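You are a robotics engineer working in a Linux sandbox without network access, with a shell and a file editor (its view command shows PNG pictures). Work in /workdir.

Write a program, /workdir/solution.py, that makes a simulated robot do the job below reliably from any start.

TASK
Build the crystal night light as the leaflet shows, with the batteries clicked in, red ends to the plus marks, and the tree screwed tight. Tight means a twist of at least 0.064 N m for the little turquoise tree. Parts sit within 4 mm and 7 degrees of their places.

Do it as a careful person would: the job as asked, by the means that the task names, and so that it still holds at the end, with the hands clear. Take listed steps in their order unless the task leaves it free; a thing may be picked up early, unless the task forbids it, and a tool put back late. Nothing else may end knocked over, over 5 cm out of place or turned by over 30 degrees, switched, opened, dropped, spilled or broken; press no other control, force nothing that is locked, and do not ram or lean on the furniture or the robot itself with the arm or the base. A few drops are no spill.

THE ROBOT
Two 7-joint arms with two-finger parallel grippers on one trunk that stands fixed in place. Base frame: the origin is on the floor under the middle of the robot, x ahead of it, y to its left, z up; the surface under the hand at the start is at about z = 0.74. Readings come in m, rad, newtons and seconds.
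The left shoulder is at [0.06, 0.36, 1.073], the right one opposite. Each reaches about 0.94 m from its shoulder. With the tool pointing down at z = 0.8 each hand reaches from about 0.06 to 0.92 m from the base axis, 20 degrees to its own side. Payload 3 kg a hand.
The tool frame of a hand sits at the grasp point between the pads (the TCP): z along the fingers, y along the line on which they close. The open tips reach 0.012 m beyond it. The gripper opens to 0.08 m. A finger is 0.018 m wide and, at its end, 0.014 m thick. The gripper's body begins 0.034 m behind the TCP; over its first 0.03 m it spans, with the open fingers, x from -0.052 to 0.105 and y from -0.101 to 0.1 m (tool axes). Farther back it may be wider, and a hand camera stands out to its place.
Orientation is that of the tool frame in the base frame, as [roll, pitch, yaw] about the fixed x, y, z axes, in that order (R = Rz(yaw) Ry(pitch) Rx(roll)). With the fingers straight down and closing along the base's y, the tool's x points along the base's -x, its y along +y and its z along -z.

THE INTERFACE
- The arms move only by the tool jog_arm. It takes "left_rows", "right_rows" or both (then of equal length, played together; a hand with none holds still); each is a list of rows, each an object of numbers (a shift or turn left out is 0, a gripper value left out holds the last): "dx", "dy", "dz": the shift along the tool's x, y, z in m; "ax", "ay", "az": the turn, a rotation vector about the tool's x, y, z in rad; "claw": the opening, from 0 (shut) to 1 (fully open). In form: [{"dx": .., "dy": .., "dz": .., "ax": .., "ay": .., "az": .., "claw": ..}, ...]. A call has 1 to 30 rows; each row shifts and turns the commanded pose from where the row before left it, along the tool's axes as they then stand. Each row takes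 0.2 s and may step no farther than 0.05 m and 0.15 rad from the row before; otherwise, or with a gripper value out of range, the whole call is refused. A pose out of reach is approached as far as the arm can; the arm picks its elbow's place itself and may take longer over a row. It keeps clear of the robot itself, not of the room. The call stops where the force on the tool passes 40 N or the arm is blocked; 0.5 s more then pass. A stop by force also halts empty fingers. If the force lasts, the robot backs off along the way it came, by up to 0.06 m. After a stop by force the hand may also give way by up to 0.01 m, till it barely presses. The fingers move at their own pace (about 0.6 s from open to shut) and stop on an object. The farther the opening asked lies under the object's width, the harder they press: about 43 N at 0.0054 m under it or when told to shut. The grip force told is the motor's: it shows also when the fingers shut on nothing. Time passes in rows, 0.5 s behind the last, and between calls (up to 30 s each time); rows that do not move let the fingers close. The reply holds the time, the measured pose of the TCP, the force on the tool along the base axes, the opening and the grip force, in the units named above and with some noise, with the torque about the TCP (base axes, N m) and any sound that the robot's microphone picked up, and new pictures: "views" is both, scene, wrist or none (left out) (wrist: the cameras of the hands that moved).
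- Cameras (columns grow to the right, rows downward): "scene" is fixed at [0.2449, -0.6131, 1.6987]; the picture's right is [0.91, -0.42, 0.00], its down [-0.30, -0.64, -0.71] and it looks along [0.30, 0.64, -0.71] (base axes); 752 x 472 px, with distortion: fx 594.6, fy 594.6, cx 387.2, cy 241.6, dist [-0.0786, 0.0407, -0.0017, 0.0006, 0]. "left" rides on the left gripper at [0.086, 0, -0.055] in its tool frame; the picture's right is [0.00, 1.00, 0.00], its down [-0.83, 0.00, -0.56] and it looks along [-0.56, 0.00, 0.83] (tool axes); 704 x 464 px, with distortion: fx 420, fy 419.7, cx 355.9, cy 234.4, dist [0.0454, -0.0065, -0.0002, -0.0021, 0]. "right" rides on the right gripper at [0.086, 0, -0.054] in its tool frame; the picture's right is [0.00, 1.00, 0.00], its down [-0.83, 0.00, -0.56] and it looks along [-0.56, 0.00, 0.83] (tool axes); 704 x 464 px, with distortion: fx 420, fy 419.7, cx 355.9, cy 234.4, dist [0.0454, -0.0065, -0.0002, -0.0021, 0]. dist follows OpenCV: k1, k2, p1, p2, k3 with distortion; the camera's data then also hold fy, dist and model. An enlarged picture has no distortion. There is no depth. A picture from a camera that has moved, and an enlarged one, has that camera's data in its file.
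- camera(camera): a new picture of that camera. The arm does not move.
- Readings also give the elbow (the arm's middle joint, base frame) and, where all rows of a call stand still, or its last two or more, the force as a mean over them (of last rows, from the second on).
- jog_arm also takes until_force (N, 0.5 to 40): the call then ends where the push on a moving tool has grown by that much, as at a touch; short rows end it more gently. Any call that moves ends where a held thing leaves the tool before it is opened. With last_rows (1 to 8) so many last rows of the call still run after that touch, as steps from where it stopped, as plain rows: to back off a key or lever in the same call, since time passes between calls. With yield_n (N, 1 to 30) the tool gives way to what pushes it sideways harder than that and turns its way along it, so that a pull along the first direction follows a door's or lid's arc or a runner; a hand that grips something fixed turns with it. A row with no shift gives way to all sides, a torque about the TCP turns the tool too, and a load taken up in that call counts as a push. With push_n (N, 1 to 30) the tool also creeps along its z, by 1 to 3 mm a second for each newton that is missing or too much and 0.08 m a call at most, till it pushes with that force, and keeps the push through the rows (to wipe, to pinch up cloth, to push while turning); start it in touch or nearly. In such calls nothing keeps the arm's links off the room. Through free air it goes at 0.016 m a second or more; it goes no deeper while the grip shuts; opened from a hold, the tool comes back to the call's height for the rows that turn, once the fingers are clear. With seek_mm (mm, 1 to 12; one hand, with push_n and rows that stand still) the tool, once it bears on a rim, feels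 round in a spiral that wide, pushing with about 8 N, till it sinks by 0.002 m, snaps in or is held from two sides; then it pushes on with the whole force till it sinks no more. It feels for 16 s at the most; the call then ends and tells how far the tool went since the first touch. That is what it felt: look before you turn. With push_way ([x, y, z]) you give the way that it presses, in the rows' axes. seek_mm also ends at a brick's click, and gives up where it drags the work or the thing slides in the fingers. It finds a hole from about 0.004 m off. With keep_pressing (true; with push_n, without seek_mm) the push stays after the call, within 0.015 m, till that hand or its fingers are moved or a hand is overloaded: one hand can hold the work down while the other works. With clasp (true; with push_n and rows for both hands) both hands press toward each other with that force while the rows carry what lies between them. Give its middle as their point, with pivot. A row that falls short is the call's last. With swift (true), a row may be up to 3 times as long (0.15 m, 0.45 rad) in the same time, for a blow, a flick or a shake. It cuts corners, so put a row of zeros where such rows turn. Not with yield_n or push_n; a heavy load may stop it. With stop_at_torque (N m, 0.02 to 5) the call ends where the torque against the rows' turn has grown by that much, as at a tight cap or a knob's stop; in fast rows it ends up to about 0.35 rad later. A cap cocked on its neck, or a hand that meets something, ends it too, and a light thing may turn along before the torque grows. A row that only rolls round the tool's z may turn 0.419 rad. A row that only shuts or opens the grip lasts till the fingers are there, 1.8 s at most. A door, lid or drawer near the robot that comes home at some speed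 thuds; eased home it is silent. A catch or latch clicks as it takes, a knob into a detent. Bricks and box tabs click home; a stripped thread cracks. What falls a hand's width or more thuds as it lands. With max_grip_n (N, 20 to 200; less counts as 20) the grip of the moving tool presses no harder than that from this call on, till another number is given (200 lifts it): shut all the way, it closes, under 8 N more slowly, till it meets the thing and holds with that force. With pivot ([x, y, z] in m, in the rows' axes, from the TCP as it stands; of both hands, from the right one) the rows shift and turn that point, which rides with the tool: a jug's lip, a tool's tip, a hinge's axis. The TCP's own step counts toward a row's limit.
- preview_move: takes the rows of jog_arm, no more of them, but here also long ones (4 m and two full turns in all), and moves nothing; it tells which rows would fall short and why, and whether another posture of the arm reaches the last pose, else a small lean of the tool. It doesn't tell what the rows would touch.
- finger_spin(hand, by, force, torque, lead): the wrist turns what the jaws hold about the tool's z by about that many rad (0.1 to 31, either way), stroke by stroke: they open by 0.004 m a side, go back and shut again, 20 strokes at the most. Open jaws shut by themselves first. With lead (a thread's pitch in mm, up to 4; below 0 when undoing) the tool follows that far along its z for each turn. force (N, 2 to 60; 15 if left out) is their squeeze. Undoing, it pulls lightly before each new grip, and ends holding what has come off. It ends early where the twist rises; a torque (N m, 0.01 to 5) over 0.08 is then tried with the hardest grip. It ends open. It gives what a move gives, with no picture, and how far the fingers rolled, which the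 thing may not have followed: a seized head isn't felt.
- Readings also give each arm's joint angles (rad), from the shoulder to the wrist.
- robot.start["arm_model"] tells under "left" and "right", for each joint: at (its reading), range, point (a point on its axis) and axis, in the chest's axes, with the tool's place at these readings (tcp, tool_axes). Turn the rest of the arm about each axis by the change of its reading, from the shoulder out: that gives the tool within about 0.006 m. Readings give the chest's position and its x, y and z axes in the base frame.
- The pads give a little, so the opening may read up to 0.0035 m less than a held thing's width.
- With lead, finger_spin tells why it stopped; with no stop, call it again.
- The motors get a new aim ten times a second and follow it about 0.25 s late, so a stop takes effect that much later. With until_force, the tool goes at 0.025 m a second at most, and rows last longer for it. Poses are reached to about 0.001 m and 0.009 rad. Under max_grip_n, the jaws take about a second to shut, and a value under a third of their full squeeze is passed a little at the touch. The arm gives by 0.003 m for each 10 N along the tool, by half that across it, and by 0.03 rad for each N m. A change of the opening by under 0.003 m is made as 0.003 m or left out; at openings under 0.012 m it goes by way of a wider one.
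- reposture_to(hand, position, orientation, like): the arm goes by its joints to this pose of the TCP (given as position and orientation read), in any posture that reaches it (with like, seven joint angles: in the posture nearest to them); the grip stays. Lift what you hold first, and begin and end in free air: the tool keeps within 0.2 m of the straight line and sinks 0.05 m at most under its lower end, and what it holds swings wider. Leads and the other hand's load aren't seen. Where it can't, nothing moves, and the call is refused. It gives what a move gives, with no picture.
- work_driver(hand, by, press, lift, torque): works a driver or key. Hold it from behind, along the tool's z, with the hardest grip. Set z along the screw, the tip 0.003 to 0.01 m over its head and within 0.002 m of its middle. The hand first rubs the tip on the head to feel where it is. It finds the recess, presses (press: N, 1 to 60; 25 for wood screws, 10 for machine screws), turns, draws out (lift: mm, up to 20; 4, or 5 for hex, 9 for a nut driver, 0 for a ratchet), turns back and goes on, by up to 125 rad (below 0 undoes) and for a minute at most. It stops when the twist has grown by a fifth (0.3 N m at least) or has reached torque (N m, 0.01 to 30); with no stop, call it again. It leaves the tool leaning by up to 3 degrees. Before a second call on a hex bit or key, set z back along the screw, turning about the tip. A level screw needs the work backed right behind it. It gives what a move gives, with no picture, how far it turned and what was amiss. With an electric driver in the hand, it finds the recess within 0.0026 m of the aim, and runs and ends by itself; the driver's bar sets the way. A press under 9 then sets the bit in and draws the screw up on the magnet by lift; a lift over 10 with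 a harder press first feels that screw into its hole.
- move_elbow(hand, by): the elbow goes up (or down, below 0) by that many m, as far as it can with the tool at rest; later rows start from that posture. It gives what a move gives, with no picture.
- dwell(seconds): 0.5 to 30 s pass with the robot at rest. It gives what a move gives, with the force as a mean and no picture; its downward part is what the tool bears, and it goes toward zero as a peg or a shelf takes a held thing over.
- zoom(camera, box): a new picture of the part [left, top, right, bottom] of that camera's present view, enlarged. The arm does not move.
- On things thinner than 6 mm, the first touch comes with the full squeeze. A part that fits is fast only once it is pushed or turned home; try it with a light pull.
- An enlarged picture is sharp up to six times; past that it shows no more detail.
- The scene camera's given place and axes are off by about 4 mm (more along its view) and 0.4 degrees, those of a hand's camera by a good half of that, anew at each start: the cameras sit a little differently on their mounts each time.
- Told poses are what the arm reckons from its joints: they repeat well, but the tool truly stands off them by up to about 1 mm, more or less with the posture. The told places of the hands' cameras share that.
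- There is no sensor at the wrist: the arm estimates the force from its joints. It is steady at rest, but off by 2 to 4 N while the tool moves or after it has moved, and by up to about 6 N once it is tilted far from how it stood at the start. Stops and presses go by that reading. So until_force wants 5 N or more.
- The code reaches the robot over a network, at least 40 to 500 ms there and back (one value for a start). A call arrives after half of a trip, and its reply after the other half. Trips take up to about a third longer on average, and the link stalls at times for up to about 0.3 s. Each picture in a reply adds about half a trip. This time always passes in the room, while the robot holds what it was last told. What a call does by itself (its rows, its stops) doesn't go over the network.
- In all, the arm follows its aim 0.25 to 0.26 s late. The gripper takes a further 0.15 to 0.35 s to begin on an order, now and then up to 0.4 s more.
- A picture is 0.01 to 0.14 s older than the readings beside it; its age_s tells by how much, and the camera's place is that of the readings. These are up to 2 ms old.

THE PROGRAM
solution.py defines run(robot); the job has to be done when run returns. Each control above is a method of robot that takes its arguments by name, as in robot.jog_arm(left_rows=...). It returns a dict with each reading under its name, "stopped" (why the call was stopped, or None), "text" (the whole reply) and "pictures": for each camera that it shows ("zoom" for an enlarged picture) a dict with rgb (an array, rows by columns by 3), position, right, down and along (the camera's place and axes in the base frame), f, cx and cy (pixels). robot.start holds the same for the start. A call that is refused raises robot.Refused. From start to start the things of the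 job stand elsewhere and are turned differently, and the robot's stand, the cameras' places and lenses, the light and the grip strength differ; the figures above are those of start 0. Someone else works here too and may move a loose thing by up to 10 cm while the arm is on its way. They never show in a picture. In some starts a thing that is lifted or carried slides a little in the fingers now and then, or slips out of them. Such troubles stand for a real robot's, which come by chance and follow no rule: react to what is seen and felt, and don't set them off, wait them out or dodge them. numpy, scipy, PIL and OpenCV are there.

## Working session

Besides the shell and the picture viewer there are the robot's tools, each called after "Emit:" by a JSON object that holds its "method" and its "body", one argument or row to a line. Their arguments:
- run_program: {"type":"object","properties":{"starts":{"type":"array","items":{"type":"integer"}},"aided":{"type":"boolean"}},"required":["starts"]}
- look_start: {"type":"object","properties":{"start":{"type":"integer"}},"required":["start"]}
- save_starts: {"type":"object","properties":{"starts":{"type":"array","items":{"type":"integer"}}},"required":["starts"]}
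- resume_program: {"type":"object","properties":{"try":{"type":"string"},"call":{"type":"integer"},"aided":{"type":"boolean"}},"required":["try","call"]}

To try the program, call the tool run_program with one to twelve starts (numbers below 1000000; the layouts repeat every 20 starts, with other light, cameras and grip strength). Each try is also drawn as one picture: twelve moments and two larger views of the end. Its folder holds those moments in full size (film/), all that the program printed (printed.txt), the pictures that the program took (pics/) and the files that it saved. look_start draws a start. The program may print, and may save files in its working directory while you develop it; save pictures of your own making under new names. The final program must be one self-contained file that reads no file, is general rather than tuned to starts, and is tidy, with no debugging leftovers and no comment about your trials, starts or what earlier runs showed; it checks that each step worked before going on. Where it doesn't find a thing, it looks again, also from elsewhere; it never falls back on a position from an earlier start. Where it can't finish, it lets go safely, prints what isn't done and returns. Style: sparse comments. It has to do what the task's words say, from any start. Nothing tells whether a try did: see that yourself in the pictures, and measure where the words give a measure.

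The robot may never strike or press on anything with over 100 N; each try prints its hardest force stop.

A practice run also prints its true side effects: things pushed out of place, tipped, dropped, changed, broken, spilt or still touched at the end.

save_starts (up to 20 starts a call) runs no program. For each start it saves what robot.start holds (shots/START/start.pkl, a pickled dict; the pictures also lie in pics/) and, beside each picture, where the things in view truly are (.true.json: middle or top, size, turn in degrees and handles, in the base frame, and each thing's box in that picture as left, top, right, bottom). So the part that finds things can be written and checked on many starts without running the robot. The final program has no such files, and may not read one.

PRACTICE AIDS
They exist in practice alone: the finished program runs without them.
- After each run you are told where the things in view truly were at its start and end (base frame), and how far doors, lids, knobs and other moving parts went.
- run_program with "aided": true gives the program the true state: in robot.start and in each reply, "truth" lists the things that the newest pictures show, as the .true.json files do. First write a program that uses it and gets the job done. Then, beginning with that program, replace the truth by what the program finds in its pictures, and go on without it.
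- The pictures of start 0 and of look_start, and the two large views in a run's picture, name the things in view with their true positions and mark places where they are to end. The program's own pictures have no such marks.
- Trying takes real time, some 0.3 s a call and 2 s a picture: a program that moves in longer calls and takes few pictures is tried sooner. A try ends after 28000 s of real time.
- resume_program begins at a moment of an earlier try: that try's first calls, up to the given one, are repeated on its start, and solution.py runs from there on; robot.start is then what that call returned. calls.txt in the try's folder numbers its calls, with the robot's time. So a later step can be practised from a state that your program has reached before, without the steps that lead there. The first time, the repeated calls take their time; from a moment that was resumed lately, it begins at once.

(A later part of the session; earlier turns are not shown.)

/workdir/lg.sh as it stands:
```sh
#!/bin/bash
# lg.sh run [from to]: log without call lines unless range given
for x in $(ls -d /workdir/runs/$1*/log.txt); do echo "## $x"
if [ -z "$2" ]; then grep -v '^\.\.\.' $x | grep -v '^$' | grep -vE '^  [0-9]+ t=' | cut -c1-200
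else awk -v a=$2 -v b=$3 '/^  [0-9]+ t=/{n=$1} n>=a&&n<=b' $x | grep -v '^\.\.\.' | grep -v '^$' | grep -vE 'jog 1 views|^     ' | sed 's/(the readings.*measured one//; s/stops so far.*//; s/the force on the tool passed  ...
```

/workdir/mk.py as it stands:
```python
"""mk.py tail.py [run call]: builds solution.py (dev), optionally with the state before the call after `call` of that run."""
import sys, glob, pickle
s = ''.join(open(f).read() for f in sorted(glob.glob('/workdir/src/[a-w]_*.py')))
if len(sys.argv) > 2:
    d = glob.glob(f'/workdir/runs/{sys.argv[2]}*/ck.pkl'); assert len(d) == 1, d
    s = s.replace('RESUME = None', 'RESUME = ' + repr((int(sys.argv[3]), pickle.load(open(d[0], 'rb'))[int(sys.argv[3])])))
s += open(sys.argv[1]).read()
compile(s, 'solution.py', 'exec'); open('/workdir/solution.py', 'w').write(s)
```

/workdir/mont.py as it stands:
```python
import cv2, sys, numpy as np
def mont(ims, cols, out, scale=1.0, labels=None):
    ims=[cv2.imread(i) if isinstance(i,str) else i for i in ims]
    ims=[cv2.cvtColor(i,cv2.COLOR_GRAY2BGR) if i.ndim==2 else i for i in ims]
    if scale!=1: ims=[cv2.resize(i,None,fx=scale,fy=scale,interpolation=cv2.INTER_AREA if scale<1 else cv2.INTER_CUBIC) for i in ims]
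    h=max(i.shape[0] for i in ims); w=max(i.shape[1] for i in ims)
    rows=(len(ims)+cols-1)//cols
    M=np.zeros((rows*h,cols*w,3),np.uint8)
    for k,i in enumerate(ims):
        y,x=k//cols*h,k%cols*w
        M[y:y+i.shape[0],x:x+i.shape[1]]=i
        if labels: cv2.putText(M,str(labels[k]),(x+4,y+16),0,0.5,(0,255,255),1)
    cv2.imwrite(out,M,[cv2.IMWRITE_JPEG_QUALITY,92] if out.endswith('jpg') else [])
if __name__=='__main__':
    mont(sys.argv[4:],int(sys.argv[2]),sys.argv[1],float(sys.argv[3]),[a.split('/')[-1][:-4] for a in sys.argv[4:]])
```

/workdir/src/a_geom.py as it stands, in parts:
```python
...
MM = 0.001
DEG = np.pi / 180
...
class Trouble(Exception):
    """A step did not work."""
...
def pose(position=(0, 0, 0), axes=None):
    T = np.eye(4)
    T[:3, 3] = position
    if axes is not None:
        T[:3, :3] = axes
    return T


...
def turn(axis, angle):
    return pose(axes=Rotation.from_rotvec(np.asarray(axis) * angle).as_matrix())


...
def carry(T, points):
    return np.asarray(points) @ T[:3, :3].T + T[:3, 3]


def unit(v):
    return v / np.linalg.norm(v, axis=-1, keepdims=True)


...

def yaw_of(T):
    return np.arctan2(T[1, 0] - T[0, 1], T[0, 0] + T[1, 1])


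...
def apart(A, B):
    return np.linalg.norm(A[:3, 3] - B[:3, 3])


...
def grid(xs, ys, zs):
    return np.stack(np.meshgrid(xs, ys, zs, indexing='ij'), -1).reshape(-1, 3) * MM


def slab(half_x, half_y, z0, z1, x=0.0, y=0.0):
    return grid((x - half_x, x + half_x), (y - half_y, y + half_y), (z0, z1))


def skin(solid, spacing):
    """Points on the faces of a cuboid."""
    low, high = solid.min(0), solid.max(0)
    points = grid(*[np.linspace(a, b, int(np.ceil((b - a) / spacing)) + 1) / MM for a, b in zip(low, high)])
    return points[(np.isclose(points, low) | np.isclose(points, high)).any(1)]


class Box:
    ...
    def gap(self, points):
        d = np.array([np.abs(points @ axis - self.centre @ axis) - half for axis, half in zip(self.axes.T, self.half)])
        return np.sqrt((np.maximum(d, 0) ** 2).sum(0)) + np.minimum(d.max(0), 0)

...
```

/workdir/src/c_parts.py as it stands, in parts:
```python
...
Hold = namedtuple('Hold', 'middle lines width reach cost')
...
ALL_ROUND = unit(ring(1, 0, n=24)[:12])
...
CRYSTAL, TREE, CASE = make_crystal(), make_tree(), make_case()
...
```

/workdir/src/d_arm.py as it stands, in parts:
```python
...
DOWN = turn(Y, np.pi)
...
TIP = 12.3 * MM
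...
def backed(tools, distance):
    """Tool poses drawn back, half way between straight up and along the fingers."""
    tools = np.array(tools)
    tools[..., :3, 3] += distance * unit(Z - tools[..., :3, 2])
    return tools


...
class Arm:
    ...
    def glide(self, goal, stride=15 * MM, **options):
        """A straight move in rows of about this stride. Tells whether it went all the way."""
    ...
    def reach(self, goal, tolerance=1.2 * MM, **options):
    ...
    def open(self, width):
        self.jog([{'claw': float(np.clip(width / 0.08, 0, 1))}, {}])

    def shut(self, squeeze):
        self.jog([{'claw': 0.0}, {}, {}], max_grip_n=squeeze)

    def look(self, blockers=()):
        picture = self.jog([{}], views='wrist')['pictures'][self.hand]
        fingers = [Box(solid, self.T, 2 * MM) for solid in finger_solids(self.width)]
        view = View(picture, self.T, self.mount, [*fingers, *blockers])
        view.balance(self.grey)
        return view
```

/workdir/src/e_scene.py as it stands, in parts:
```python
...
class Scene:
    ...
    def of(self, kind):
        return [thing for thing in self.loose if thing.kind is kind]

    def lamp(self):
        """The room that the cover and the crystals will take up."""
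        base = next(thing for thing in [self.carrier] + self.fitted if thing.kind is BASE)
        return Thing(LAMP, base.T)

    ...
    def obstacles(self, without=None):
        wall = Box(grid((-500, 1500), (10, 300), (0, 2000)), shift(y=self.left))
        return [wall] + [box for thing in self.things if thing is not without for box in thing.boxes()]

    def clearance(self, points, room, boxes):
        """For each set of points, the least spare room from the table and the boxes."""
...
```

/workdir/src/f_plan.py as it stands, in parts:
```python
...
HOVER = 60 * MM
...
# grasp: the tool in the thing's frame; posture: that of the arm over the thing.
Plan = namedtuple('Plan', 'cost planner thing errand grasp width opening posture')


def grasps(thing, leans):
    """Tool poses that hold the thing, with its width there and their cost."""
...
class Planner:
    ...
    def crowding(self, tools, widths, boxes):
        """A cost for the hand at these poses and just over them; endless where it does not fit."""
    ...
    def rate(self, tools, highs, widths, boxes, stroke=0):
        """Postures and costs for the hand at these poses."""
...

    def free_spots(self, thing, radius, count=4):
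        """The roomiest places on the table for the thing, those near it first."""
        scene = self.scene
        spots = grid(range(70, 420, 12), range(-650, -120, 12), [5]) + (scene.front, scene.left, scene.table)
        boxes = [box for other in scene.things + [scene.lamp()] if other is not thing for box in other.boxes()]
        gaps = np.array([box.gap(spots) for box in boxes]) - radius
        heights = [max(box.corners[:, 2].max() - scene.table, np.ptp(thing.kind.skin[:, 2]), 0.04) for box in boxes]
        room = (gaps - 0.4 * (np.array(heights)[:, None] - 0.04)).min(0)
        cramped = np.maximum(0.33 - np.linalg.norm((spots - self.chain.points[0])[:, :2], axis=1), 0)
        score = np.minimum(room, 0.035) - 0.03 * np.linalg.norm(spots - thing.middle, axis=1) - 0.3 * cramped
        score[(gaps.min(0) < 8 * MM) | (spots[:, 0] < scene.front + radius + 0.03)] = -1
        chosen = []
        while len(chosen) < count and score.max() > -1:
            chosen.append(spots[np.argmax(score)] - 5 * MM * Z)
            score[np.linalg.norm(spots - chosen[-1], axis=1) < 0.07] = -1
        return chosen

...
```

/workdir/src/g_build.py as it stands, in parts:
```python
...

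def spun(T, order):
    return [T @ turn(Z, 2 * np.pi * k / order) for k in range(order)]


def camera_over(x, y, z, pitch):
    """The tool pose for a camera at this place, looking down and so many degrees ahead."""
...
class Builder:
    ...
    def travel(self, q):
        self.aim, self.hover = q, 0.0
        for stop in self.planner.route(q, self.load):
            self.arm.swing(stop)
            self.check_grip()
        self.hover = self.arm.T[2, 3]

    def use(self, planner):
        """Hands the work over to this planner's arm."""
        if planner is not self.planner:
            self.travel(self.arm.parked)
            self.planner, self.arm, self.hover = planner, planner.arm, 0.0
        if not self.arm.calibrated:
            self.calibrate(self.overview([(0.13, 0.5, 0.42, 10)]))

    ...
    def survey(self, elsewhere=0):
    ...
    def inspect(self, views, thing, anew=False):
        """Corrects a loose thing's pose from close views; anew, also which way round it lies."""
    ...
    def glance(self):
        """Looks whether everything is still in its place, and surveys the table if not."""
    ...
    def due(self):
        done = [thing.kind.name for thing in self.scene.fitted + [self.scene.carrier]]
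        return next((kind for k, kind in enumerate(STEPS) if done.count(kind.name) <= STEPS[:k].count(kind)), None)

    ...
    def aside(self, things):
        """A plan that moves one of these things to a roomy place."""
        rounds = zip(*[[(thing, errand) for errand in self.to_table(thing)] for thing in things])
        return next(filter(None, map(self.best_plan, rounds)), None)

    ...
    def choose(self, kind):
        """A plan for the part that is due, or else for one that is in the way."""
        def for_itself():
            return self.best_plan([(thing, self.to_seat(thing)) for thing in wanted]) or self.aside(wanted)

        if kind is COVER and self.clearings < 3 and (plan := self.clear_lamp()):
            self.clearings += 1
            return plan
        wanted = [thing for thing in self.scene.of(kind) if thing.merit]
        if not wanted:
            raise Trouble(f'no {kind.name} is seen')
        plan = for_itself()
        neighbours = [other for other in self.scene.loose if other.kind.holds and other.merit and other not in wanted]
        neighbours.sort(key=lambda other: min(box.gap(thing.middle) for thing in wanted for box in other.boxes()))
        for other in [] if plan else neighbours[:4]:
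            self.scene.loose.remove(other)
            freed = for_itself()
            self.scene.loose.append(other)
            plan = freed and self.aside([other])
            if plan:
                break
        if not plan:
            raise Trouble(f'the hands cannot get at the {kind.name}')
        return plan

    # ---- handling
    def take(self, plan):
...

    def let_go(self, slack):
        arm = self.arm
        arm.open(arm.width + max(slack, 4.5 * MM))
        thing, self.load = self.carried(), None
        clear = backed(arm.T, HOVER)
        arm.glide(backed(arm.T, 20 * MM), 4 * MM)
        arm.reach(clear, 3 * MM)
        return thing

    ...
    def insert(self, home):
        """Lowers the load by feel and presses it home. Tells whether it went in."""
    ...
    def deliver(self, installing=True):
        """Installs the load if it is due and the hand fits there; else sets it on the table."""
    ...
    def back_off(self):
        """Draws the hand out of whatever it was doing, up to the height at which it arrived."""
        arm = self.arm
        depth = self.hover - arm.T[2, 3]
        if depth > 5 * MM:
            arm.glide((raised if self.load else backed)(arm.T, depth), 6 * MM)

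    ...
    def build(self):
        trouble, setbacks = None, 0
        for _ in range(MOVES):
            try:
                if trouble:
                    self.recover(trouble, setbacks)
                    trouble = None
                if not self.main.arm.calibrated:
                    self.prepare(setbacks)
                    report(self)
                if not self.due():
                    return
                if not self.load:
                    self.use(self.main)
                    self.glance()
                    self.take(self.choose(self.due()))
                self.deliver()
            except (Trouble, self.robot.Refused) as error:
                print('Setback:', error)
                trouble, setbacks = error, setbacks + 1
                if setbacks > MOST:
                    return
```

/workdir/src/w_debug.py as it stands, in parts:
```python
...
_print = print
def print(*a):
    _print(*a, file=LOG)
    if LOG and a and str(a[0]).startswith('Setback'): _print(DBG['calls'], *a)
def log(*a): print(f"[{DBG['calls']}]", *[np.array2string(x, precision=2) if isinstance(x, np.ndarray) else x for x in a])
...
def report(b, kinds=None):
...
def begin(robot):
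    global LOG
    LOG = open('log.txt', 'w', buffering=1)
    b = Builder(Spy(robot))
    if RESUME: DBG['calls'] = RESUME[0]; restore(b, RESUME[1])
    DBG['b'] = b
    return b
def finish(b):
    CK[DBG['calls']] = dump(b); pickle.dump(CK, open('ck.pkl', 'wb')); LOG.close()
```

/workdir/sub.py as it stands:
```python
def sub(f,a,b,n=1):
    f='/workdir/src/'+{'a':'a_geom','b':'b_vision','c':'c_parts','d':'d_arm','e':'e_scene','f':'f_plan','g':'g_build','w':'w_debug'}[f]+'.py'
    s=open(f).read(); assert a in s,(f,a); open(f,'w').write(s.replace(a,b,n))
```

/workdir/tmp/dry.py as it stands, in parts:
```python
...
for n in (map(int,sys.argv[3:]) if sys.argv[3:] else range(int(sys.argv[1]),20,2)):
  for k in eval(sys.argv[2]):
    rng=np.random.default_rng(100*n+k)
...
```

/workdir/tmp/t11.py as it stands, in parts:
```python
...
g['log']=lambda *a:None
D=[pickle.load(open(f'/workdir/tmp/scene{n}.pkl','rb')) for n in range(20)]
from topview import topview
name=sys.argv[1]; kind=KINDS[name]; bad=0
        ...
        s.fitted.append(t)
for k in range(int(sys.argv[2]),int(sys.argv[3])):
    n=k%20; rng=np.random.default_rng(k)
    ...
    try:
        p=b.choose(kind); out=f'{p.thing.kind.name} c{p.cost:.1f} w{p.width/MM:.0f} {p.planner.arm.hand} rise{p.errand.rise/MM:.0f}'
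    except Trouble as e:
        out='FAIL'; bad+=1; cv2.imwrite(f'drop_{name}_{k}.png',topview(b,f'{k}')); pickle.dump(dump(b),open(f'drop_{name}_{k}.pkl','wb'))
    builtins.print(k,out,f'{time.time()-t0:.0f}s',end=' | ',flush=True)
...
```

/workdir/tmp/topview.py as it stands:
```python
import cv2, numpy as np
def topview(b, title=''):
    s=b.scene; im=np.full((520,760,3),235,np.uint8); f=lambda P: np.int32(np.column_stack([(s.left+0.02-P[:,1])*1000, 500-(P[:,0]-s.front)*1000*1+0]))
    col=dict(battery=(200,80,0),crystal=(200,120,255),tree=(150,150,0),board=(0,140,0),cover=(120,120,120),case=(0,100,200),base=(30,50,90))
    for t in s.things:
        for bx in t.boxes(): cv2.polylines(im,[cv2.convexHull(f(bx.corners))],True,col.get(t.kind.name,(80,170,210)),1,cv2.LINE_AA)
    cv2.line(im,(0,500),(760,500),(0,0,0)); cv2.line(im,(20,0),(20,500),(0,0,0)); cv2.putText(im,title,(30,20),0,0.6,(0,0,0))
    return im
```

```bash
cd /workdir && cat > tmp/ed40.py <<'E'
import sys; sys.path.insert(0,'/workdir')
from sub import sub
sub('f', """Plan = namedtuple('Plan', 'cost planner thing errand grasp width opening posture')
""", """Plan = namedtuple('Plan', 'cost planner thing errand grasp width opening posture')
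# A push along the table with shut fingers. tool: where it begins; stroke: its way.
Sweep = namedtuple('Sweep', 'cost planner thing tool stroke posture')
""")
sub('f', '''    def free_spots(self, thing, radius, count=4):
        """The roomiest places on the table for the thing, those near it first."""
        scene = self.scene
        spots = grid(range(70, 420, 12), range(-650, -120, 12), [5]) + (scene.front, scene.left, scene.table)
        boxes = [box for other in scene.things + [scene.lamp()] if other is not thing for box in other.boxes()]
        gaps = np.array([box.gap(spots) for box in boxes]) - radius
        heights = [max(box.corners[:, 2].max() - scene.table, np.ptp(thing.kind.skin[:, 2]), 0.04) for box in boxes]
        room = (gaps - 0.4 * (np.array(heights)[:, None] - 0.04)).min(0)
        cramped = np.maximum(0.33 - np.linalg.norm((spots - self.chain.points[0])[:, :2], axis=1), 0)
        score = np.minimum(room, 0.035) - 0.03 * np.linalg.norm(spots - thing.middle, axis=1) - 0.3 * cramped
        score[(gaps.min(0) < 8 * MM) | (spots[:, 0] < scene.front + radius + 0.03)] = -1
''', '''    def elbowroom(self, thing, spots):
        """How far these places lie from other things: as they are, and with the tall ones counted wider."""
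        scene = self.scene
        boxes = [box for other in scene.things + [scene.lamp()] if other is not thing for box in other.boxes()]
        gaps = np.array([box.gap(spots) for box in boxes])
        heights = [max(box.corners[:, 2].max() - scene.table, np.ptp(thing.kind.skin[:, 2]), 0.04) for box in boxes]
        return gaps.min(0), (gaps - 0.4 * (np.array(heights)[:, None] - 0.04)).min(0)

    def sweep(self, thing):
        """The best push that brings a hemmed-in thing toward the open."""
        scene, boxes = self.scene, self.obstacles(thing)
        points, lengths = carry(thing.T, thing.kind.skin), np.linspace(0, 44 * MM, 12)
        options = []
        for heading in spun(pose(), 48):
            way = heading[:3, 0]
            paths = points + lengths[:, None, None] * way
            room = scene.clearance(paths + 10 * MM * Z, 0, [replace_height(box) for box in boxes])
            n = np.cumprod((room > min(room[0], 0) - 2.5 * MM) & (paths[..., 0].min(1) > scene.front + 0.02)).sum()
            if n < 5:
                continue
            gains = self.elbowroom(thing, thing.middle + np.outer((lengths[n - 1], 2 * lengths[n - 1]), way))[1]
            rear = ((points - thing.middle) @ way).min() - 2 * MM
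            for turned, lean, side in product(spun(heading, 4), np.array((0, -15, 15, -30, 30)) * DEG, (0, -5, 5)):
                tool = turned @ turn(Y, lean) @ DOWN
                tip = carry(tool, slab(9, 14, TIP / MM, TIP / MM))
                tool[:3, 3] = thing.middle + (rear - (tip @ way).max()) * way + side * MM * heading[:3, 1]
                tool[2, 3] = scene.table + 3 * MM - tip[:, 2].min()
                options.append((tool, (lengths[n - 1] + 2 * MM) * way, abs(side) / 5 - 100 * gains.mean()))
        if not options:
            return None
        tools, strokes, cost = map(np.array, zip(*options))
        for share in (0.5, 1):
            ahead = tools.copy()
            ahead[:, :3, 3] += share * strokes
            cost = cost + 0.3 * self.crowding(ahead, np.zeros(len(tools)), boxes)
        starts, extra = self.rate(tools, backed(tools, HOVER), np.zeros(len(tools)), self.obstacles())
        k = np.argmin(cost + extra)
        return Sweep(cost[k] + extra[k], self, thing, tools[k], strokes[k], starts[k]) if cost[k] + extra[k] < np.inf else None

    def free_spots(self, thing, radius, count=4):
        """The roomiest places on the table for the thing, those near it first."""
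        scene = self.scene
        spots = grid(range(70, 420, 12), range(-650, -120, 12), [5]) + (scene.front, scene.left, scene.table)
        gaps, room = np.array(self.elbowroom(thing, spots)) - radius
        cramped = np.maximum(0.33 - np.linalg.norm((spots - self.chain.points[0])[:, :2], axis=1), 0)
        score = np.minimum(room, 0.035) - 0.03 * np.linalg.norm(spots - thing.middle, axis=1) - 0.3 * cramped
        score[(gaps < 8 * MM) | (spots[:, 0] < scene.front + radius + 0.03)] = -1
''')
sub('f', "room = scene.clearance(paths + 10 * MM * Z, 0, [replace_height(box) for box in boxes])", "room = np.min([box.gap(paths).min(1) for box in boxes], 0)")
spun = '''def spun(T, order):
    return [T @ turn(Z, 2 * np.pi * k / order) for k in range(order)]


'''
sub('g', spun, '')
sub('a', "def yaw_of(T):", spun + "def yaw_of(T):")
sub('g', """        if not plan:
            raise Trouble(f'the hands cannot get at the {kind.name}')
        return plan
""", """        plan = plan or next((sweep for planner in (self.main, self.helper) for thing in wanted
                             if (sweep := planner.sweep(thing))), None)
        if not plan:
            raise Trouble(f'the hands cannot get at the {kind.name}')
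        return plan
""")
sub('g', """    def let_go(self, slack):
""", """    def sweep(self, plan):
        self.use(plan.planner)
        arm, thing = self.arm, plan.thing
        log('== sweep', thing.kind.name, round(plan.cost, 1), thing.middle / MM, plan.stroke / MM)
        self.travel(plan.posture)
        expected = thing.middle
        self.inspect([arm.look()], thing)
        start = pose(thing.middle - expected) @ plan.tool
        arm.shut(20)
        arm.reach(backed(start, 27 * MM), stride=6 * MM, until_force=9)
        arm.glide(start, 2.5 * MM, until_force=7)
        if apart(arm.T, start) > 4 * MM:
            raise Trouble(f'the fingers did not get down beside the {thing.kind.name}')
        arm.glide(pose(plan.stroke) @ arm.T, 2 * MM, until_force=6)
        arm.glide(pose(-3 * MM * unit(plan.stroke)) @ arm.T)
        self.back_off()
        self.use(self.main)
        self.survey()

    def let_go(self, slack):
""")
sub('g', """                if not self.load:
                    self.use(self.main)
                    self.glance()
                    self.take(self.choose(self.due()))
                self.deliver()
""", """                if not self.load:
                    self.use(self.main)
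                    self.glance()
                    plan = self.choose(self.due())
                    if isinstance(plan, Sweep):
                        self.sweep(plan)
                        continue
                    self.take(plan)
                self.deliver()
""")
E
python tmp/ed40.py; cd tmp; python - <<'E'
s=open('t11.py').read()
s=s.replace("""        p=b.choose(kind); out=f'{p.thing.kind.name} c{p.cost:.1f} w{p.width/MM:.0f} {p.planner.arm.hand} rise{p.errand.rise/MM:.0f}'
""","""        out=''
        for _ in range(5):
            p=b.choose(kind)
            if not isinstance(p,Sweep): break
            out+=f'S{p.cost:.0f}/{np.linalg.norm(p.stroke)/MM:.0f}{p.planner.arm.hand[0]} '; t.T=pose(p.stroke-0.003*unit(p.stroke))@t.T
        else: raise Trouble()
        out+=f'{p.thing.kind.name[:3]}{p.cost:.0f}'
""").replace("out='FAIL'","out+='FAIL'").replace("range(int(sys.argv[2]),int(sys.argv[3]))","eval(sys.argv[2])")
open('t11.py','w').write(s)
E
rm drop_*; (python t11.py CRYSTAL 0,5,9,13,19,22,23,24,25,29,30 > o1.txt &  python t11.py CRYSTAL 32,35,39,43,51,57,59,61,69,70 > o2.txt; wait); cat o1.txt o2.txt
```

```text
0 S1/46l cry10 8s | 5 S2/22l cry8 8s | 9 S-0/46l cry10 5s | 13 S0/46l cry10 5s | 19 S1/18l cry15 6s | 22 S-3/46l cry14 7s | 23 S-0/46l cry11 7s | 24 S0/46l cry7 8s | 25 S1/46l S-1/46l cry10 10s | 29 S1/46l S1/22l S2/46l cry11 10s | 30 S1/46l cry10 2s | 
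bad 0
32 S1/30l cry10 7s | 35 S-1/46l cry7 6s | 39 S4/18l FAIL 7s | 43 S1/42l cry7 9s | 51 S-0/46l cry6 8s | 57 S-1/46l cry6 9s | 59 S3/22l S3/46l S2/46l cry14 15s | 61 S1/46l cry7 8s | 69 S3/26l S2/18l S4/18l FAIL 26s | 70 S1/46l cry7 7s | 
bad 2
```

```bash
cd /workdir; cat > tmp/x_sweep.py <<'E'

def run(robot):
    b = begin(robot)
    CRYSTAL.holds = CRYSTAL.holds[:3]
    try:
        b.glance(); p = b.choose(b.due()); log(type(p).__name__)
        b.sweep(p); report(b, ['crystal', 'block'])
        b.glance(); p = b.choose(b.due()); log(type(p).__name__, p.cost)
    except Exception:
        print(traceback.format_exc()); _print(traceback.format_exc()[-500:])
    finish(b)
E
python mk.py tmp/x_sweep.py 025_start27 307; cd tmp;  (python t11.py BATTERY 'range(0,30)' > o1.txt &  python t11.py TREE 'range(0,30)' > o2.txt; wait); cat o1.txt o2.txt
```

```text
0 bat2 2s | 1 bat7 1s | 2 S7/46l bat5 12s | 3 bat6 4s | 4 bat2 2s | 5 bat8 2s | 6 bat7 3s | 7 bat3 1s | 8 bat3 2s | 9 bat2 2s | 10 bat10 1s | 11 bat6 5s | 12 cry1 5s | 13 bat3 1s | 14 bat5 2s | 15 bat3 3s | 16 bat13 1s | 17 bat11 1s | 18 bat4 3s | 19 S-1/46l bat3 16s | 20 bat3 2s | 21 bat2 2s | 22 bat6 1s | 23 bat3 2s | 24 cry2 4s | 25 cov1 6s | 26 bat9 2s | 27 bat4 4s | 28 bat2 2s | 29 bat9 2s | 
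bad 0
0 S1/18l FAIL 10s | 1 tre5 0s | 2 tre5 0s | 3 tre2 2s | 4 tre4 1s | 5 tre4 2s | 6 tre3 2s | 7 tre5 0s | 8 tre4 2s | 9 tre5 1s | 10 tre4 1s | 11 tre5 1s | 12 tre5 1s | 13 tre3 2s | 14 tre6 1s | 15 FAIL 4s | 16 tre4 2s | 17 tre6 1s | 18 tre4 0s | 19 tre4 1s | 20 tre4 2s | 21 tre4 1s | 22 S-0/46l tre10 3s | 23 tre4 2s | 24 tre4 1s | 25 tre5 1s | 26 S2/22l FAIL 12s | 27 tre3 1s | 28 S1/26l FAIL 13s | 29 tre4 2s | 
bad 4
```

Emit:
{"method": "resume_program", "body": {
  "try": "025_start27",
  "call": 307,
  "aided": true
}}

```text
start 27: the program ran to its end; ended at 614 s after 22 calls; force stops 0; side effects: none; picture: runs/027_start27/film.png
truly, at the start (base frame, m): weighted lamp base middle [0.369, 0.263, 0.764], turned 81.0 degrees; green lamp board middle [0.298, 0.421, 0.746], turned -100.0 degrees; lamp cover middle [0.428, 0.459, 0.775], turned 5.0 degrees; rose quartz crystal middle [0.587, 0.294, 0.759], turned -75.0 degrees; rose quartz crystal middle [0.486, 0.275, 0.759], turned -97.0 degrees; rose quartz crystal middle [0.51, 0.014, 0.759], turned 71.0 degrees; rose quartz crystal middle [0.471, 0.016, 0.759], turned -79.0 degrees; clear case middle [0.664, 0.484, 0.822], turned 171.0 degrees; blue battery middle [0.365, 0.076, 0.747], turned 152.0 degrees; blue battery middle [0.484, 0.217, 0.747], turned 115.0 degrees; blue battery middle [0.317, 0.397, 0.749], turned -98.0 degrees; little turquoise tree middle [0.557, 0.156, 0.761], turned 123.0 degrees; leaflet middle [0.742, 0.181, 0.873], turned -97.0 degrees; green sign middle [0.531, -0.165, 0.779], turned -90.0 degrees; crystal block middle [0.456, 0.1, 0.748], turned -90.0 degrees; stand shelf middle [0.462, -0.165, 0.758], turned -90.0 degrees
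truly, at the end (base frame, m): weighted lamp base middle [0.37, 0.263, 0.764], turned 81.0 degrees; lamp cover middle [0.37, 0.263, 0.793], turned -9.0 degrees; rose quartz crystal middle [0.333, 0.236, 0.818], turned -69.0 degrees; rose quartz crystal middle [0.397, 0.225, 0.818], turned -129.0 degrees; rose quartz crystal middle [0.495, 0.024, 0.747], turned -129.0 degrees; rose quartz crystal middle [0.409, 0.29, 0.818], turned -9.0 degrees; clear case middle [0.664, 0.484, 0.822], turned 171.0 degrees; little turquoise tree middle [0.557, 0.156, 0.761], turned 123.0 degrees; stepped side middle [0.433, -0.551, 0.85], turned -90.0 degrees; stepped side middle [0.433, -0.599, 0.85], turned -90.0 degrees; slotted block middle [0.434, -0.575, 0.75], turned -90.0 degrees; purple amethyst tree middle [0.401, -0.665, 0.772], turned -90.0 degrees; walnut stand base middle [0.433, -0.4, 0.749], turned -90.0 degrees; leaflet middle [0.72, -0.33, 0.873], turned -90.0 degrees; leaflet middle [0.742, 0.181, 0.873], turned -97.0 degrees; crystal block middle [0.456, 0.1, 0.748], turned -90.0 degrees
```

```bash
cd /workdir/tmp && python ../mont.py m.png 3 0.6 drop_TREE_*.png drop_CRYSTAL_*.png
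```

```text
(no output)
```

View /workdir/tmp/m.png

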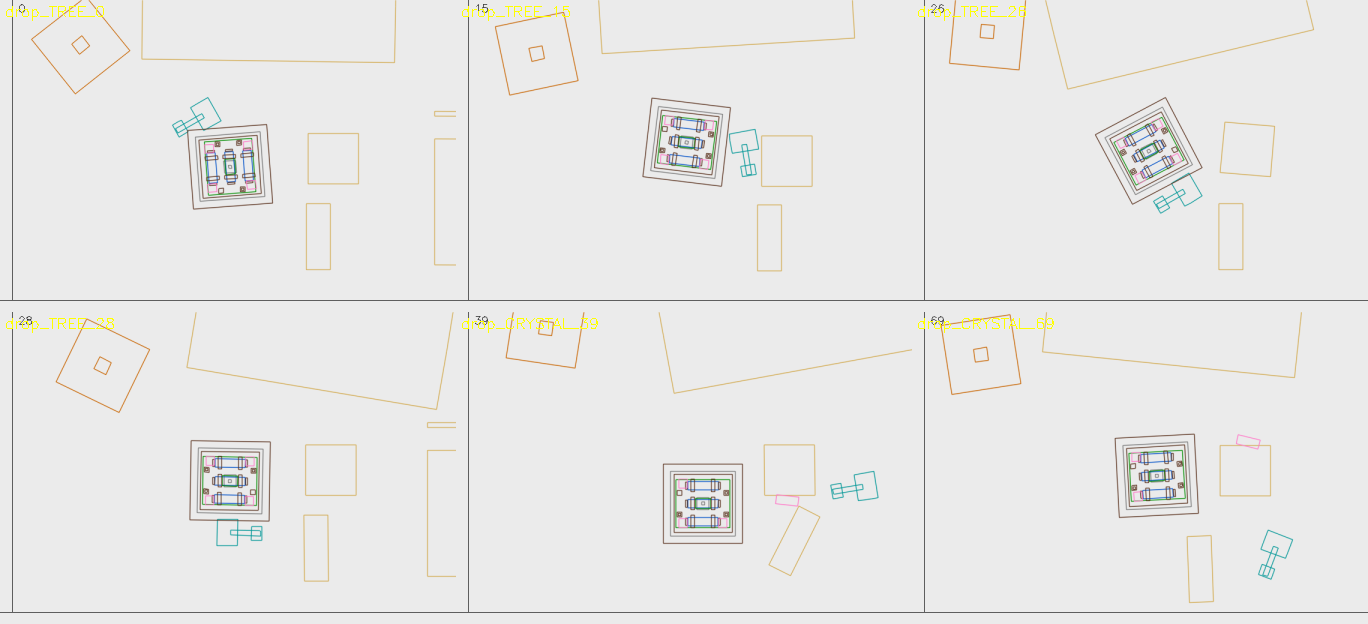

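```bash
cd /workdir && python - <<'E'
from sub import sub
sub('c', """Hold((0, 0, 6), ALL_ROUND, 25.4, 12, 0)]""", """Hold((0, 0, 6), ALL_ROUND, 25.4, 12, 0),
             Hold((-8, 0, 56.3), [Z], 23, 3, 6)]""")
E
cat > tmp/x_t.py <<'E'

def run(robot):
    b = begin(robot)
    TREE.holds = TREE.holds[2:]
    try:
        b.glance(); p = b.aside(b.scene.of(TREE)); log(type(p).__name__)
        b.take(p); b.deliver(False); report(b, ['tree'])
    except Exception:
        print(traceback.format_exc()); _print(traceback.format_exc()[-500:])
    finish(b)
E
python mk.py tmp/x_t.py 025_start27 307; cd tmp; rm drop_*; python t11.py TREE 0,15,26,28,22
```

```text
0 tre8 1s | 15 tre8 3s | 26 tre9 3s | 28 tre8 2s | 22 tre8 3s | 
bad 0
```

Emit:
{"method": "resume_program", "body": {
  "try": "025_start27",
  "call": 307,
  "aided": true
}}

```text
start 27: the program ran to its end; ended at 613 s after 23 calls; force stops 0; side effects: none; picture: runs/028_start27/film.png
truly, at the start (base frame, m): weighted lamp base middle [0.369, 0.263, 0.764], turned 81.0 degrees; green lamp board middle [0.298, 0.421, 0.746], turned -100.0 degrees; lamp cover middle [0.428, 0.459, 0.775], turned 5.0 degrees; rose quartz crystal middle [0.587, 0.294, 0.759], turned -75.0 degrees; rose quartz crystal middle [0.486, 0.275, 0.759], turned -97.0 degrees; rose quartz crystal middle [0.51, 0.014, 0.759], turned 71.0 degrees; rose quartz crystal middle [0.471, 0.016, 0.759], turned -79.0 degrees; clear case middle [0.664, 0.484, 0.822], turned 171.0 degrees; blue battery middle [0.365, 0.076, 0.747], turned 152.0 degrees; blue battery middle [0.484, 0.217, 0.747], turned 115.0 degrees; blue battery middle [0.317, 0.397, 0.749], turned -98.0 degrees; little turquoise tree middle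 [0.557, 0.156, 0.761], turned 123.0 degrees; leaflet middle [0.742, 0.181, 0.873], turned -97.0 degrees; green sign middle [0.531, -0.165, 0.779], turned -90.0 degrees; crystal block middle [0.456, 0.1, 0.748], turned -90.0 degrees; stand shelf middle [0.462, -0.165, 0.758], turned -90.0 degrees
truly, at the end (base frame, m): weighted lamp base middle [0.37, 0.263, 0.764], turned 81.0 degrees; lamp cover middle [0.37, 0.263, 0.793], turned -9.0 degrees; rose quartz crystal middle [0.333, 0.236, 0.818], turned -69.0 degrees; rose quartz crystal middle [0.397, 0.225, 0.818], turned -129.0 degrees; rose quartz crystal middle [0.51, 0.064, 0.747], turned -109.0 degrees; rose quartz crystal middle [0.409, 0.29, 0.818], turned -9.0 degrees; clear case middle [0.664, 0.484, 0.822], turned 171.0 degrees; little turquoise tree middle [0.481, 0.477, 0.761], turned -126.0 degrees; stepped side middle [0.433, -0.551, 0.85], turned -90.0 degrees; stepped side middle [0.433, -0.599, 0.85], turned -90.0 degrees; slotted block middle [0.434, -0.575, 0.75], turned -90.0 degrees; purple amethyst tree middle [0.401, -0.665, 0.772], turned -90.0 degrees; walnut stand base middle [0.433, -0.4, 0.749], turned -90.0 degrees; crystal block middle [0.456, 0.1, 0.748], turned -90.0 degrees; leaflet middle [0.742, 0.181, 0.873], turned -97.0 degrees; battery rest middle [0.326, 0.125, 0.748], turned -90.0 degrees
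```

```bash
cd /workdir && cut -c1-170 runs/028_start27/log.txt | tail -32
```

```text
  308 t=566.5 rep L0  p=[ 461.3  295.4 1151.2] F=[ 0.6  1.3 -1.8] w=23.3 g=0  q=0.12,-0.16,0.01,2.00,0.06,1.78,0.12 way=0.52  
  309 t=567.4 jog L1 views=wrist p=[ 461.3  295.2 1151.2] F=[ 0.7  1.2 -2. ] w=23.3 g=0    
[309] glance False
[309] Plan
[309] == take tree 8.2 [556.02 156.69 760.93] lean 15 0.023 0.039
  310 t=574.7 rep L0  p=[576.8 301.5 978.5] F=[-0.5 -0.5 -1.2] w=23.3 g=0  q=-0.02,0.12,0.24,2.15,-0.44,1.08,-0.09 way=0.70  
  311 t=576.7 rep L0  p=[565.6 158.4 842.4] F=[-0.8 -0.8  0.2] w=23.3 g=0  q=-0.17,0.40,0.49,2.31,-0.92,0.37,-0.31 way=0.71  
  312 t=578.3 jog L2  p=[565.6 158.4 842.5] F=[-0.8 -1.1  0.2] w=39.3 g=0    
  313 t=579.3 jog L1 views=wrist p=[565.5 158.4 842.5] F=[-0.7 -1.1  0.3] w=39.3 g=0    
[313] inspect tree False [0.69] [ 0.47 -0.92  0.    0.   -0.   -0.29]
  314 t=581.4 jog L6  p=[570.  157.7 810.2] F=[-0.3  0.1  0. ] w=39.3 g=0    
  315 t=582.4 jog L1 views=wrist p=[570.  157.8 810.3] F=[-0.4  0.2  0.1] w=39.3 g=0    
[315] inspect tree False [0.68] [ 0.3   0.53  0.   -0.    0.    0.44]
  316 t=584.2 jog L4 until=9 p=[572.  157.9 799. ] F=[-1.8  0.2  0.9] w=39.3 g=0    
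  317 t=586.4 jog L7 until=9 p=[572.9 159.6 783.7] F=[-1.4  0.1  0.5] w=39.3 g=0    
  318 t=588.2 jog L3 max_g=28 p=[573.  159.7 783.9] F=[-1.2  0.3  0.6] w=24.3 g=26    
  319 t=589.8 jog L4  p=[573.2 159.3 799.3] F=[-0.7 -0.8 -2.1] w=24.3 g=26    
  320 t=591.0 jog L2  p=[572.5 160.1 823.5] F=[-1.4  0.8 -0.8] w=24.3 g=26    
  321 t=591.9 jog L1 views=wrist p=[572.5 159.9 823.2] F=[-1.5  0.5 -0.8] w=24.3 g=26    
[321] load tree 0.82 [-0.02  0.13  0.54 -0.16  0.19 -0.33] 
  322 t=596.5 rep L0  p=[516.5 425.7 853.6] F=[-0.4 -0.1 -0.9] w=24.3 g=26  q=-0.43,0.17,0.27,2.55,-0.71,0.41,0.12 way=0.39  
  323 t=597.8 rep L0  p=[470.3 493.8 829.4] F=[ 0.6 -0.1 -1.3] w=24.3 g=26  q=-0.47,0.18,0.13,2.61,-0.78,0.37,0.39 way=0.27  
  324 t=598.8 jog L1 views=wrist p=[470.7 493.6 829.4] F=[ 0.7  0.1 -1.3] w=24.3 g=26    
[324] load tree 0.86 [ 0.15 -0.01 -0.11 -0.11 -0.05 -0.12] 
  325 t=600.6 jog L4 until=12 p=[471.4 494.  814.7] F=[-0.5  0.  -1.3] w=24.3 g=26    
  326 t=606.8 jog L28 until=6 p=[472.4 494.1 783.7] F=[ 0.4 -0.1 -0.9] w=24.3 g=25   row 27: touch 
  327 t=608.2 jog L2  p=[472.4 494.1 783.8] F=[ 0.3  0.2 -0.7] w=36.3 g=0    
  328 t=610.1 jog L6  p=[471.4 491.  803.4] F=[-0.2  0.2 -1.6] w=36.3 g=0    
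  329 t=611.5 jog L3  p=[472.1 486.4 844. ] F=[-0.3  0.6 -1.1] w=36.3 g=0  ELBOW=44 room=112 q=-0.53,0.13,0.22,2.62,-0.73,0.41,0.35  
  330 t=612.5 jog L1 views=wrist p=[472.1 486.5 843.9] F=[-0.4  0.7 -1.1] w=36.3 g=0    
[330] inspect tree False [0.65] [ 7.03 -0.37 -0.    0.   -0.   -3.22]
     tree m=1.00 [479.  476.6 760.9] yaw 86.8 lean 75.3 err [-2.  -0.4 -0.1] yaw -126.0 tilt 76
```

```bash
cd /workdir && python - <<'E'
from sub import sub
sub('c', "Hold((-8, 0, 56.3), [Z], 23, 3, 6)", "Hold((-8, 0, 56.3), [Z], 25, 3, 6)")
E
python sm.py 025_start22 | cut -c1-200; ls runs/025_start22/ov_2[12]*
```

```text
## 025_start22
[31] calibration [ 0.3 -0.64 -1.28 -0.93 1.97 0.62 -1.5 -0.36 0. 0. 0. -1.89] [0.55 0.9 0.77 0.93]
33 battery c5.4 l20 w14 load0.91/0.7/4 h6.5 <snap> h-0.8 S0.89/0.5
61 battery c6.4 l10 w14 h5.8 <snap> h0.3 S0.89/1.3
[109] calibration [ 0.01 -1.55 3.81 2.79 -2.41 -0.67 0.59 -1.12 0. 0. 0. 1.37] [0.79 0.93 0.78 0.9 ]
109 battery_R c7.9 l0 w14 h4.2 <snap> h-0.4 S0.93/0.2
140 board c2.7 l0 w17 insp0.57 h-0.4 h-0.7 S0.96/0.2
173 crystal c4.7 l20 w16
198 cover c4.7 l20 w24 R load0.34/2.3/1
Setback: the cover is not in the fingers as it was taken load0.24/0.8/7 insp0.05
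Setback: the cover is not where it was
240 cover c2.2 l0 w24
Setback: there is no clear way R h-0.5 h-0.6 S0.99/0.5
285 crystal c0.9 l0 w14 h-0.2 h-0.2 S0.88/0.8
313 crystal c1.9 l0 w14 h7.6 seek h0.1 S0.88/1.8
345 crystal c6.5 l32 w16 R E78/95@376
382 crystal c4.4 l0 w16 E86/146@404
412 crystal c10.7 l24 w16 h1.2 h1.1 S0.82/1.0
Setback: no crystal is seen
455 crystal c1.5 l0 w14
460 crystal c1.5 l0 w14 h-0.7 h-0.7 S0.88/0.5
489 tree c3.9 l32 w50 load0.82/2.2/3
515 tree c0.9 l0 w50 load0.69/0.3/0 load0.66/1.1/1 h10.7 seek h5.1 rolled18.4T S0.72/1.3
572 case c0.9 l0 w23 h-0.2 h-0.3 S0.88/0.7
[601] END due None
runs/025_start22/ov_210_45.jpg
runs/025_start22/ov_219_46.jpg
runs/025_start22/ov_223_47.jpg
runs/025_start22/ov_229_48.jpg
```

```bash
cd /workdir && python mont.py tmp/m.png 2 0.9 runs/025_start22/ov_2[12]*; W=210 ./lg.sh 025_start22 209 258 | grep -v "^     " | cut -c1-260
```

```text
## /workdir/runs/025_start22/log.txt
  209 t=375.4 jog L2  p=[287.6 378.7 844.9] F=[ 1.3 -0.7 -2.2] w=23.3 g=44  ELBOW=40 room=207 q=2.01,0.62,-1.80,2.97,0.82,0.95,-0.61  
  210 t=376.4 jog L1 views=wrist p=[287.8 378.6 844.7] F=[ 1.3 -0.9 -2.1] w=23.3 g=44    
[210] load cover 0.98 [ 0.25 -0.12  0.15 -0.05 -0.13 -0.02] 
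  211 t=378.0 rep L0  p=[287.9 378.7 875.3] F=[-0.2  0.1 -1.2] w=23.3 g=44  q=2.11,0.76,-1.94,2.97,0.79,1.10,-0.62 way=0.16  
  212 t=379.9 rep L0  p=[223.5 358.9 847.4] F=[ 2.4 -1.4  0.1] w=23.0 g=44  q=1.79,0.18,-1.66,2.87,0.13,1.18,-0.38 way=0.66  
[213] reposture_to REFUSED it found no way there; nothing moved
  214 t=381.4 rep L0  p=[242.1 348.2 854.3] F=[-0.7 -1.2  0.7] w=23.0 g=44  q=1.52,-0.09,-1.40,2.82,-0.18,1.22,-0.28 way=0.30  
  215 t=382.8 rep L0  p=[298.  346.8 875.4] F=[-2.5 -1.2 -0.9] w=23.0 g=44  q=1.40,-0.40,-1.32,2.77,-0.53,1.25,-0.15 way=0.35  
  216 t=384.8 rep L0  p=[402.7 324.3 909.2] F=[ 0.6 -1.5 -0.5] w=23.0 g=44  q=0.87,-0.18,-0.65,2.67,-0.49,0.99,-0.48 way=0.67  
  217 t=386.6 rep L0  p=[457.9 252.3 883.1] F=[ 0.  -1.2 -0.6] w=23.0 g=45 dq=0.22 q=0.64,0.03,-0.29,2.58,-0.47,0.73,-0.79 way=0.36  
  218 t=387.8 rep L0  p=[457.3 252.3 882.9] F=[ 0.  -0.1 -1.5] w=23.0 g=44 dq=0.22 q=0.64,0.03,-0.29,2.58,-0.48,0.74,-0.79 way=0.00  
  219 t=388.7 jog L1 views=wrist p=[457.3 252.3 882.9] F=[ 0.1 -0.1 -1.5] w=23.0 g=44    
[219] load cover 0.34 [-1.56  0.01 -1.68 -0.01 -0.75 -0.08] (0.012, np.float64(0.4537856055185257))
Setback: the cover is not in the fingers as it was taken
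  220 t=391.9 rep L0  p=[456.3 252.8 999.9] F=[ 2.2  0.8 -1.6] w=23.0 g=44  q=0.64,-0.24,-0.25,2.50,-0.43,1.07,-0.89 way=0.34  
  221 t=394.3 rep L0  p=[341.8 487.6 999.6] F=[ 0.7 -1.8 -0.6] w=23.0 g=44  q=-0.30,-0.51,0.02,2.74,-0.26,1.17,-0.68 way=0.95  
  222 t=395.9 rep L0  p=[341.9 488.1 849.7] F=[ 0.6 -1.2 -1.3] w=23.0 g=44  q=-0.36,-0.09,0.01,2.84,-0.43,0.66,-0.50 way=0.51  
  223 t=396.8 jog L1 views=wrist p=[342.  488.1 849.8] F=[ 0.7 -1.4 -1.4] w=23.0 g=44    
[223] load cover 0.24 [ 0.54 -0.02  0.58  0.01 -6.64  0.86] (0.012, np.float64(0.4537856055185257))
  224 t=398.8 jog L4 until=12 p=[341.3 487.8 835. ] F=[ 0.7 -1.8 -0.2] w=23.0 g=44    
  225 t=401.6 jog L28 until=6 p=[341.7 486.9 826.9] F=[ 1.6 -2.  -2.2] w=23.0 g=44   row 10: touch 
  226 t=403.1 jog L2  p=[341.6 486.9 826.9] F=[ 1.6 -1.9 -0.7] w=35.0 g=0    
  227 t=404.8 jog L5  p=[344.4 484.9 845.6] F=[ 1.5 -1.7 -0.3] w=35.0 g=0    
  228 t=406.1 jog L3  p=[351.1 482.5 886.5] F=[-0.8 -0.4  1.6] w=35.0 g=0  ELBOW=41 room=132 q=-0.32,-0.20,0.02,2.82,-0.35,0.80,-0.54  
  229 t=407.0 jog L1 views=wrist p=[351.3 482.6 886.3] F=[-0.8 -0.3  1.7] w=35.0 g=0    
[229] inspect cover False [0.05] [1.62 0.2  0.   0.   0.   2.56]
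Setback: the cover is not where it was
  230 t=408.7 rep L0  p=[ 396.8  481.5 1025.8] F=[-1.2 -3.2  1.8] w=35.0 g=0  q=-0.26,-0.34,0.02,2.51,-0.21,1.29,-0.36 way=0.49  
  231 t=410.3 rep L0  p=[ 380.   434.9 1187. ] F=[ 1.1 -1.   0. ] w=35.0 g=0  q=-0.20,-0.47,0.01,2.20,-0.07,1.79,-0.19 way=0.50  
  232 t=411.2 jog L1 views=wrist p=[ 380.1  435.  1186.7] F=[-0.2 -1.7  0.5] w=35.0 g=0    
  233 t=413.1 rep L0  p=[ 558.8  475.  1192.9] F=[ 0.5 -1.9  0.9] w=35.0 g=0  q=-0.20,0.03,-0.00,1.67,-0.06,1.72,-0.21 way=0.53  
  234 t=414.0 jog L1 views=wrist p=[ 558.5  475.  1193.1] F=[ 0.5 -1.8  0.9] w=35.0 g=0    
  235 t=416.7 rep L0  p=[ 519.8  156.  1186.6] F=[ 0.9 -3.2  1.2] w=35.0 g=0  q=0.36,0.06,-0.00,1.66,0.14,1.78,0.36 way=0.57  
  236 t=418.4 jog L1 views=wrist p=[ 519.7  154.2 1186.2] F=[-0.2 -2.5  1.4] w=35.0 g=0    
  237 t=420.0 rep L0  p=[ 379.3   95.2 1186.2] F=[ 0.9 -1.1  1. ] w=35.0 g=0  q=0.57,-0.25,0.01,2.02,0.21,1.70,0.57 way=0.36  
  238 t=420.9 jog L1 views=wrist p=[ 379.7   95.3 1186.2] F=[ 1.5 -1.4  1.3] w=35.0 g=0    
  239 t=425.0 rep L0  p=[ 461.5  295.3 1150.4] F=[-1.8 -1.9  0.5] w=35.0 g=0  q=0.14,-0.15,-0.01,1.99,0.06,1.79,0.13 way=0.44  
  240 t=425.9 jog L1 views=wrist p=[ 460.7  295.2 1151.2] F=[-1.5 -1.3  1.6] w=35.0 g=0    
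[240] glance False
[240] == take cover 2.2 [378.45 475.78 775.25] lean 0 0.0238 0.0398
  241 t=430.0 rep L0  p=[ 441.7  299.5 1001.4] F=[ 0.2 -1.   3.4] w=35.0 g=0  q=0.68,0.05,-0.64,2.19,0.24,1.62,-0.21 way=0.63  
  242 t=432.0 rep L0  p=[408.6 337.4 928.8] F=[ 0.9 -0.8  0.8] w=35.0 g=0  q=1.30,0.22,-1.36,2.39,0.39,1.43,-0.53 way=0.72  
  243 t=434.1 rep L0  p=[407.2 376.7 962.2] F=[ 2.1 -0.4  1.7] w=35.0 g=0  q=1.90,0.52,-2.07,2.58,0.64,1.30,-0.94 way=0.70  
  244 t=435.9 rep L0  p=[378.8 475.5 862.3] F=[ 2.9 -1.   0.7] w=35.0 g=0  q=1.60,0.50,-1.72,2.84,0.96,0.62,-1.38 way=0.68  
  245 t=437.6 jog L2  p=[378.7 475.8 862.1] F=[2.7 0.5 0.6] w=40.1 g=0    
  246 t=438.5 jog L1 views=wrist p=[378.7 475.8 862.1] F=[2.7 0.5 0.6] w=40.1 g=0    
[246] inspect cover False [0.97] [ 0.13 -0.21 -0.    0.    0.   -0.17]
  247 t=440.5 jog L6  p=[378.9 475.4 830.7] F=[ 1.5 -0.4  0.8] w=40.1 g=0  ELBOW=49 room=112 q=1.35,0.39,-1.45,2.83,1.01,0.46,-1.42  
  248 t=441.4 jog L1  p=[378.7 475.8 828.7] F=[ 2.7 -1.4  1.6] w=40.1 g=0    
  249 t=442.3 jog L1 views=wrist p=[378.7 475.9 828.8] F=[ 2.6 -1.3  1.7] w=40.1 g=0    
[249] inspect cover False [0.98] [-0.03  0.16 -0.    0.    0.    0.03]
  250 t=444.0 jog L4 until=9 p=[377.8 475.5 819. ] F=[ 0.5 -0.2  0.9] w=40.1 g=0    
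  251 t=446.2 jog L7 until=9 p=[378.7 476.1 802.5] F=[ 1.  -2.5  4.5] w=40.1 g=0    
  252 t=447.9 jog L3 max_g=70 p=[378.6 476.1 802.5] F=[ 0.3 -2.5  4.3] w=23.3 g=44    
  253 t=449.4 jog L4  p=[378.4 475.8 816.3] F=[ 1.3 -2.2 -2.8] w=23.3 g=44    
  254 t=450.6 jog L2  p=[378.4 475.6 842.1] F=[ 1.7 -0.9 -1.7] w=23.3 g=44    
  255 t=451.5 jog L1 views=wrist p=[378.6 475.5 842. ] F=[ 1.7 -1.1 -1.5] w=23.3 g=44    
[255] load cover 0.94 [ 0.3  -0.12 -0.02 -0.1  -0.05 -0.07] 
Setback: there is no clear way
  256 t=462.7 rep L0  p=[346.8 456.4 971.9] F=[ 1.9  0.4 -0.8] w=23.3 g=44  q=2.00,0.88,-2.21,2.85,0.64,1.12,-1.35 way=0.63  
  257 t=464.6 rep L0  p=[316.4 405.6 866.4] F=[ 2.4  0.6 -0.6] w=23.3 g=44  q=1.36,0.30,-1.62,2.70,0.52,1.23,-0.92 way=0.64  
[258] reposture_to REFUSED it found no way there; nothing moved
```

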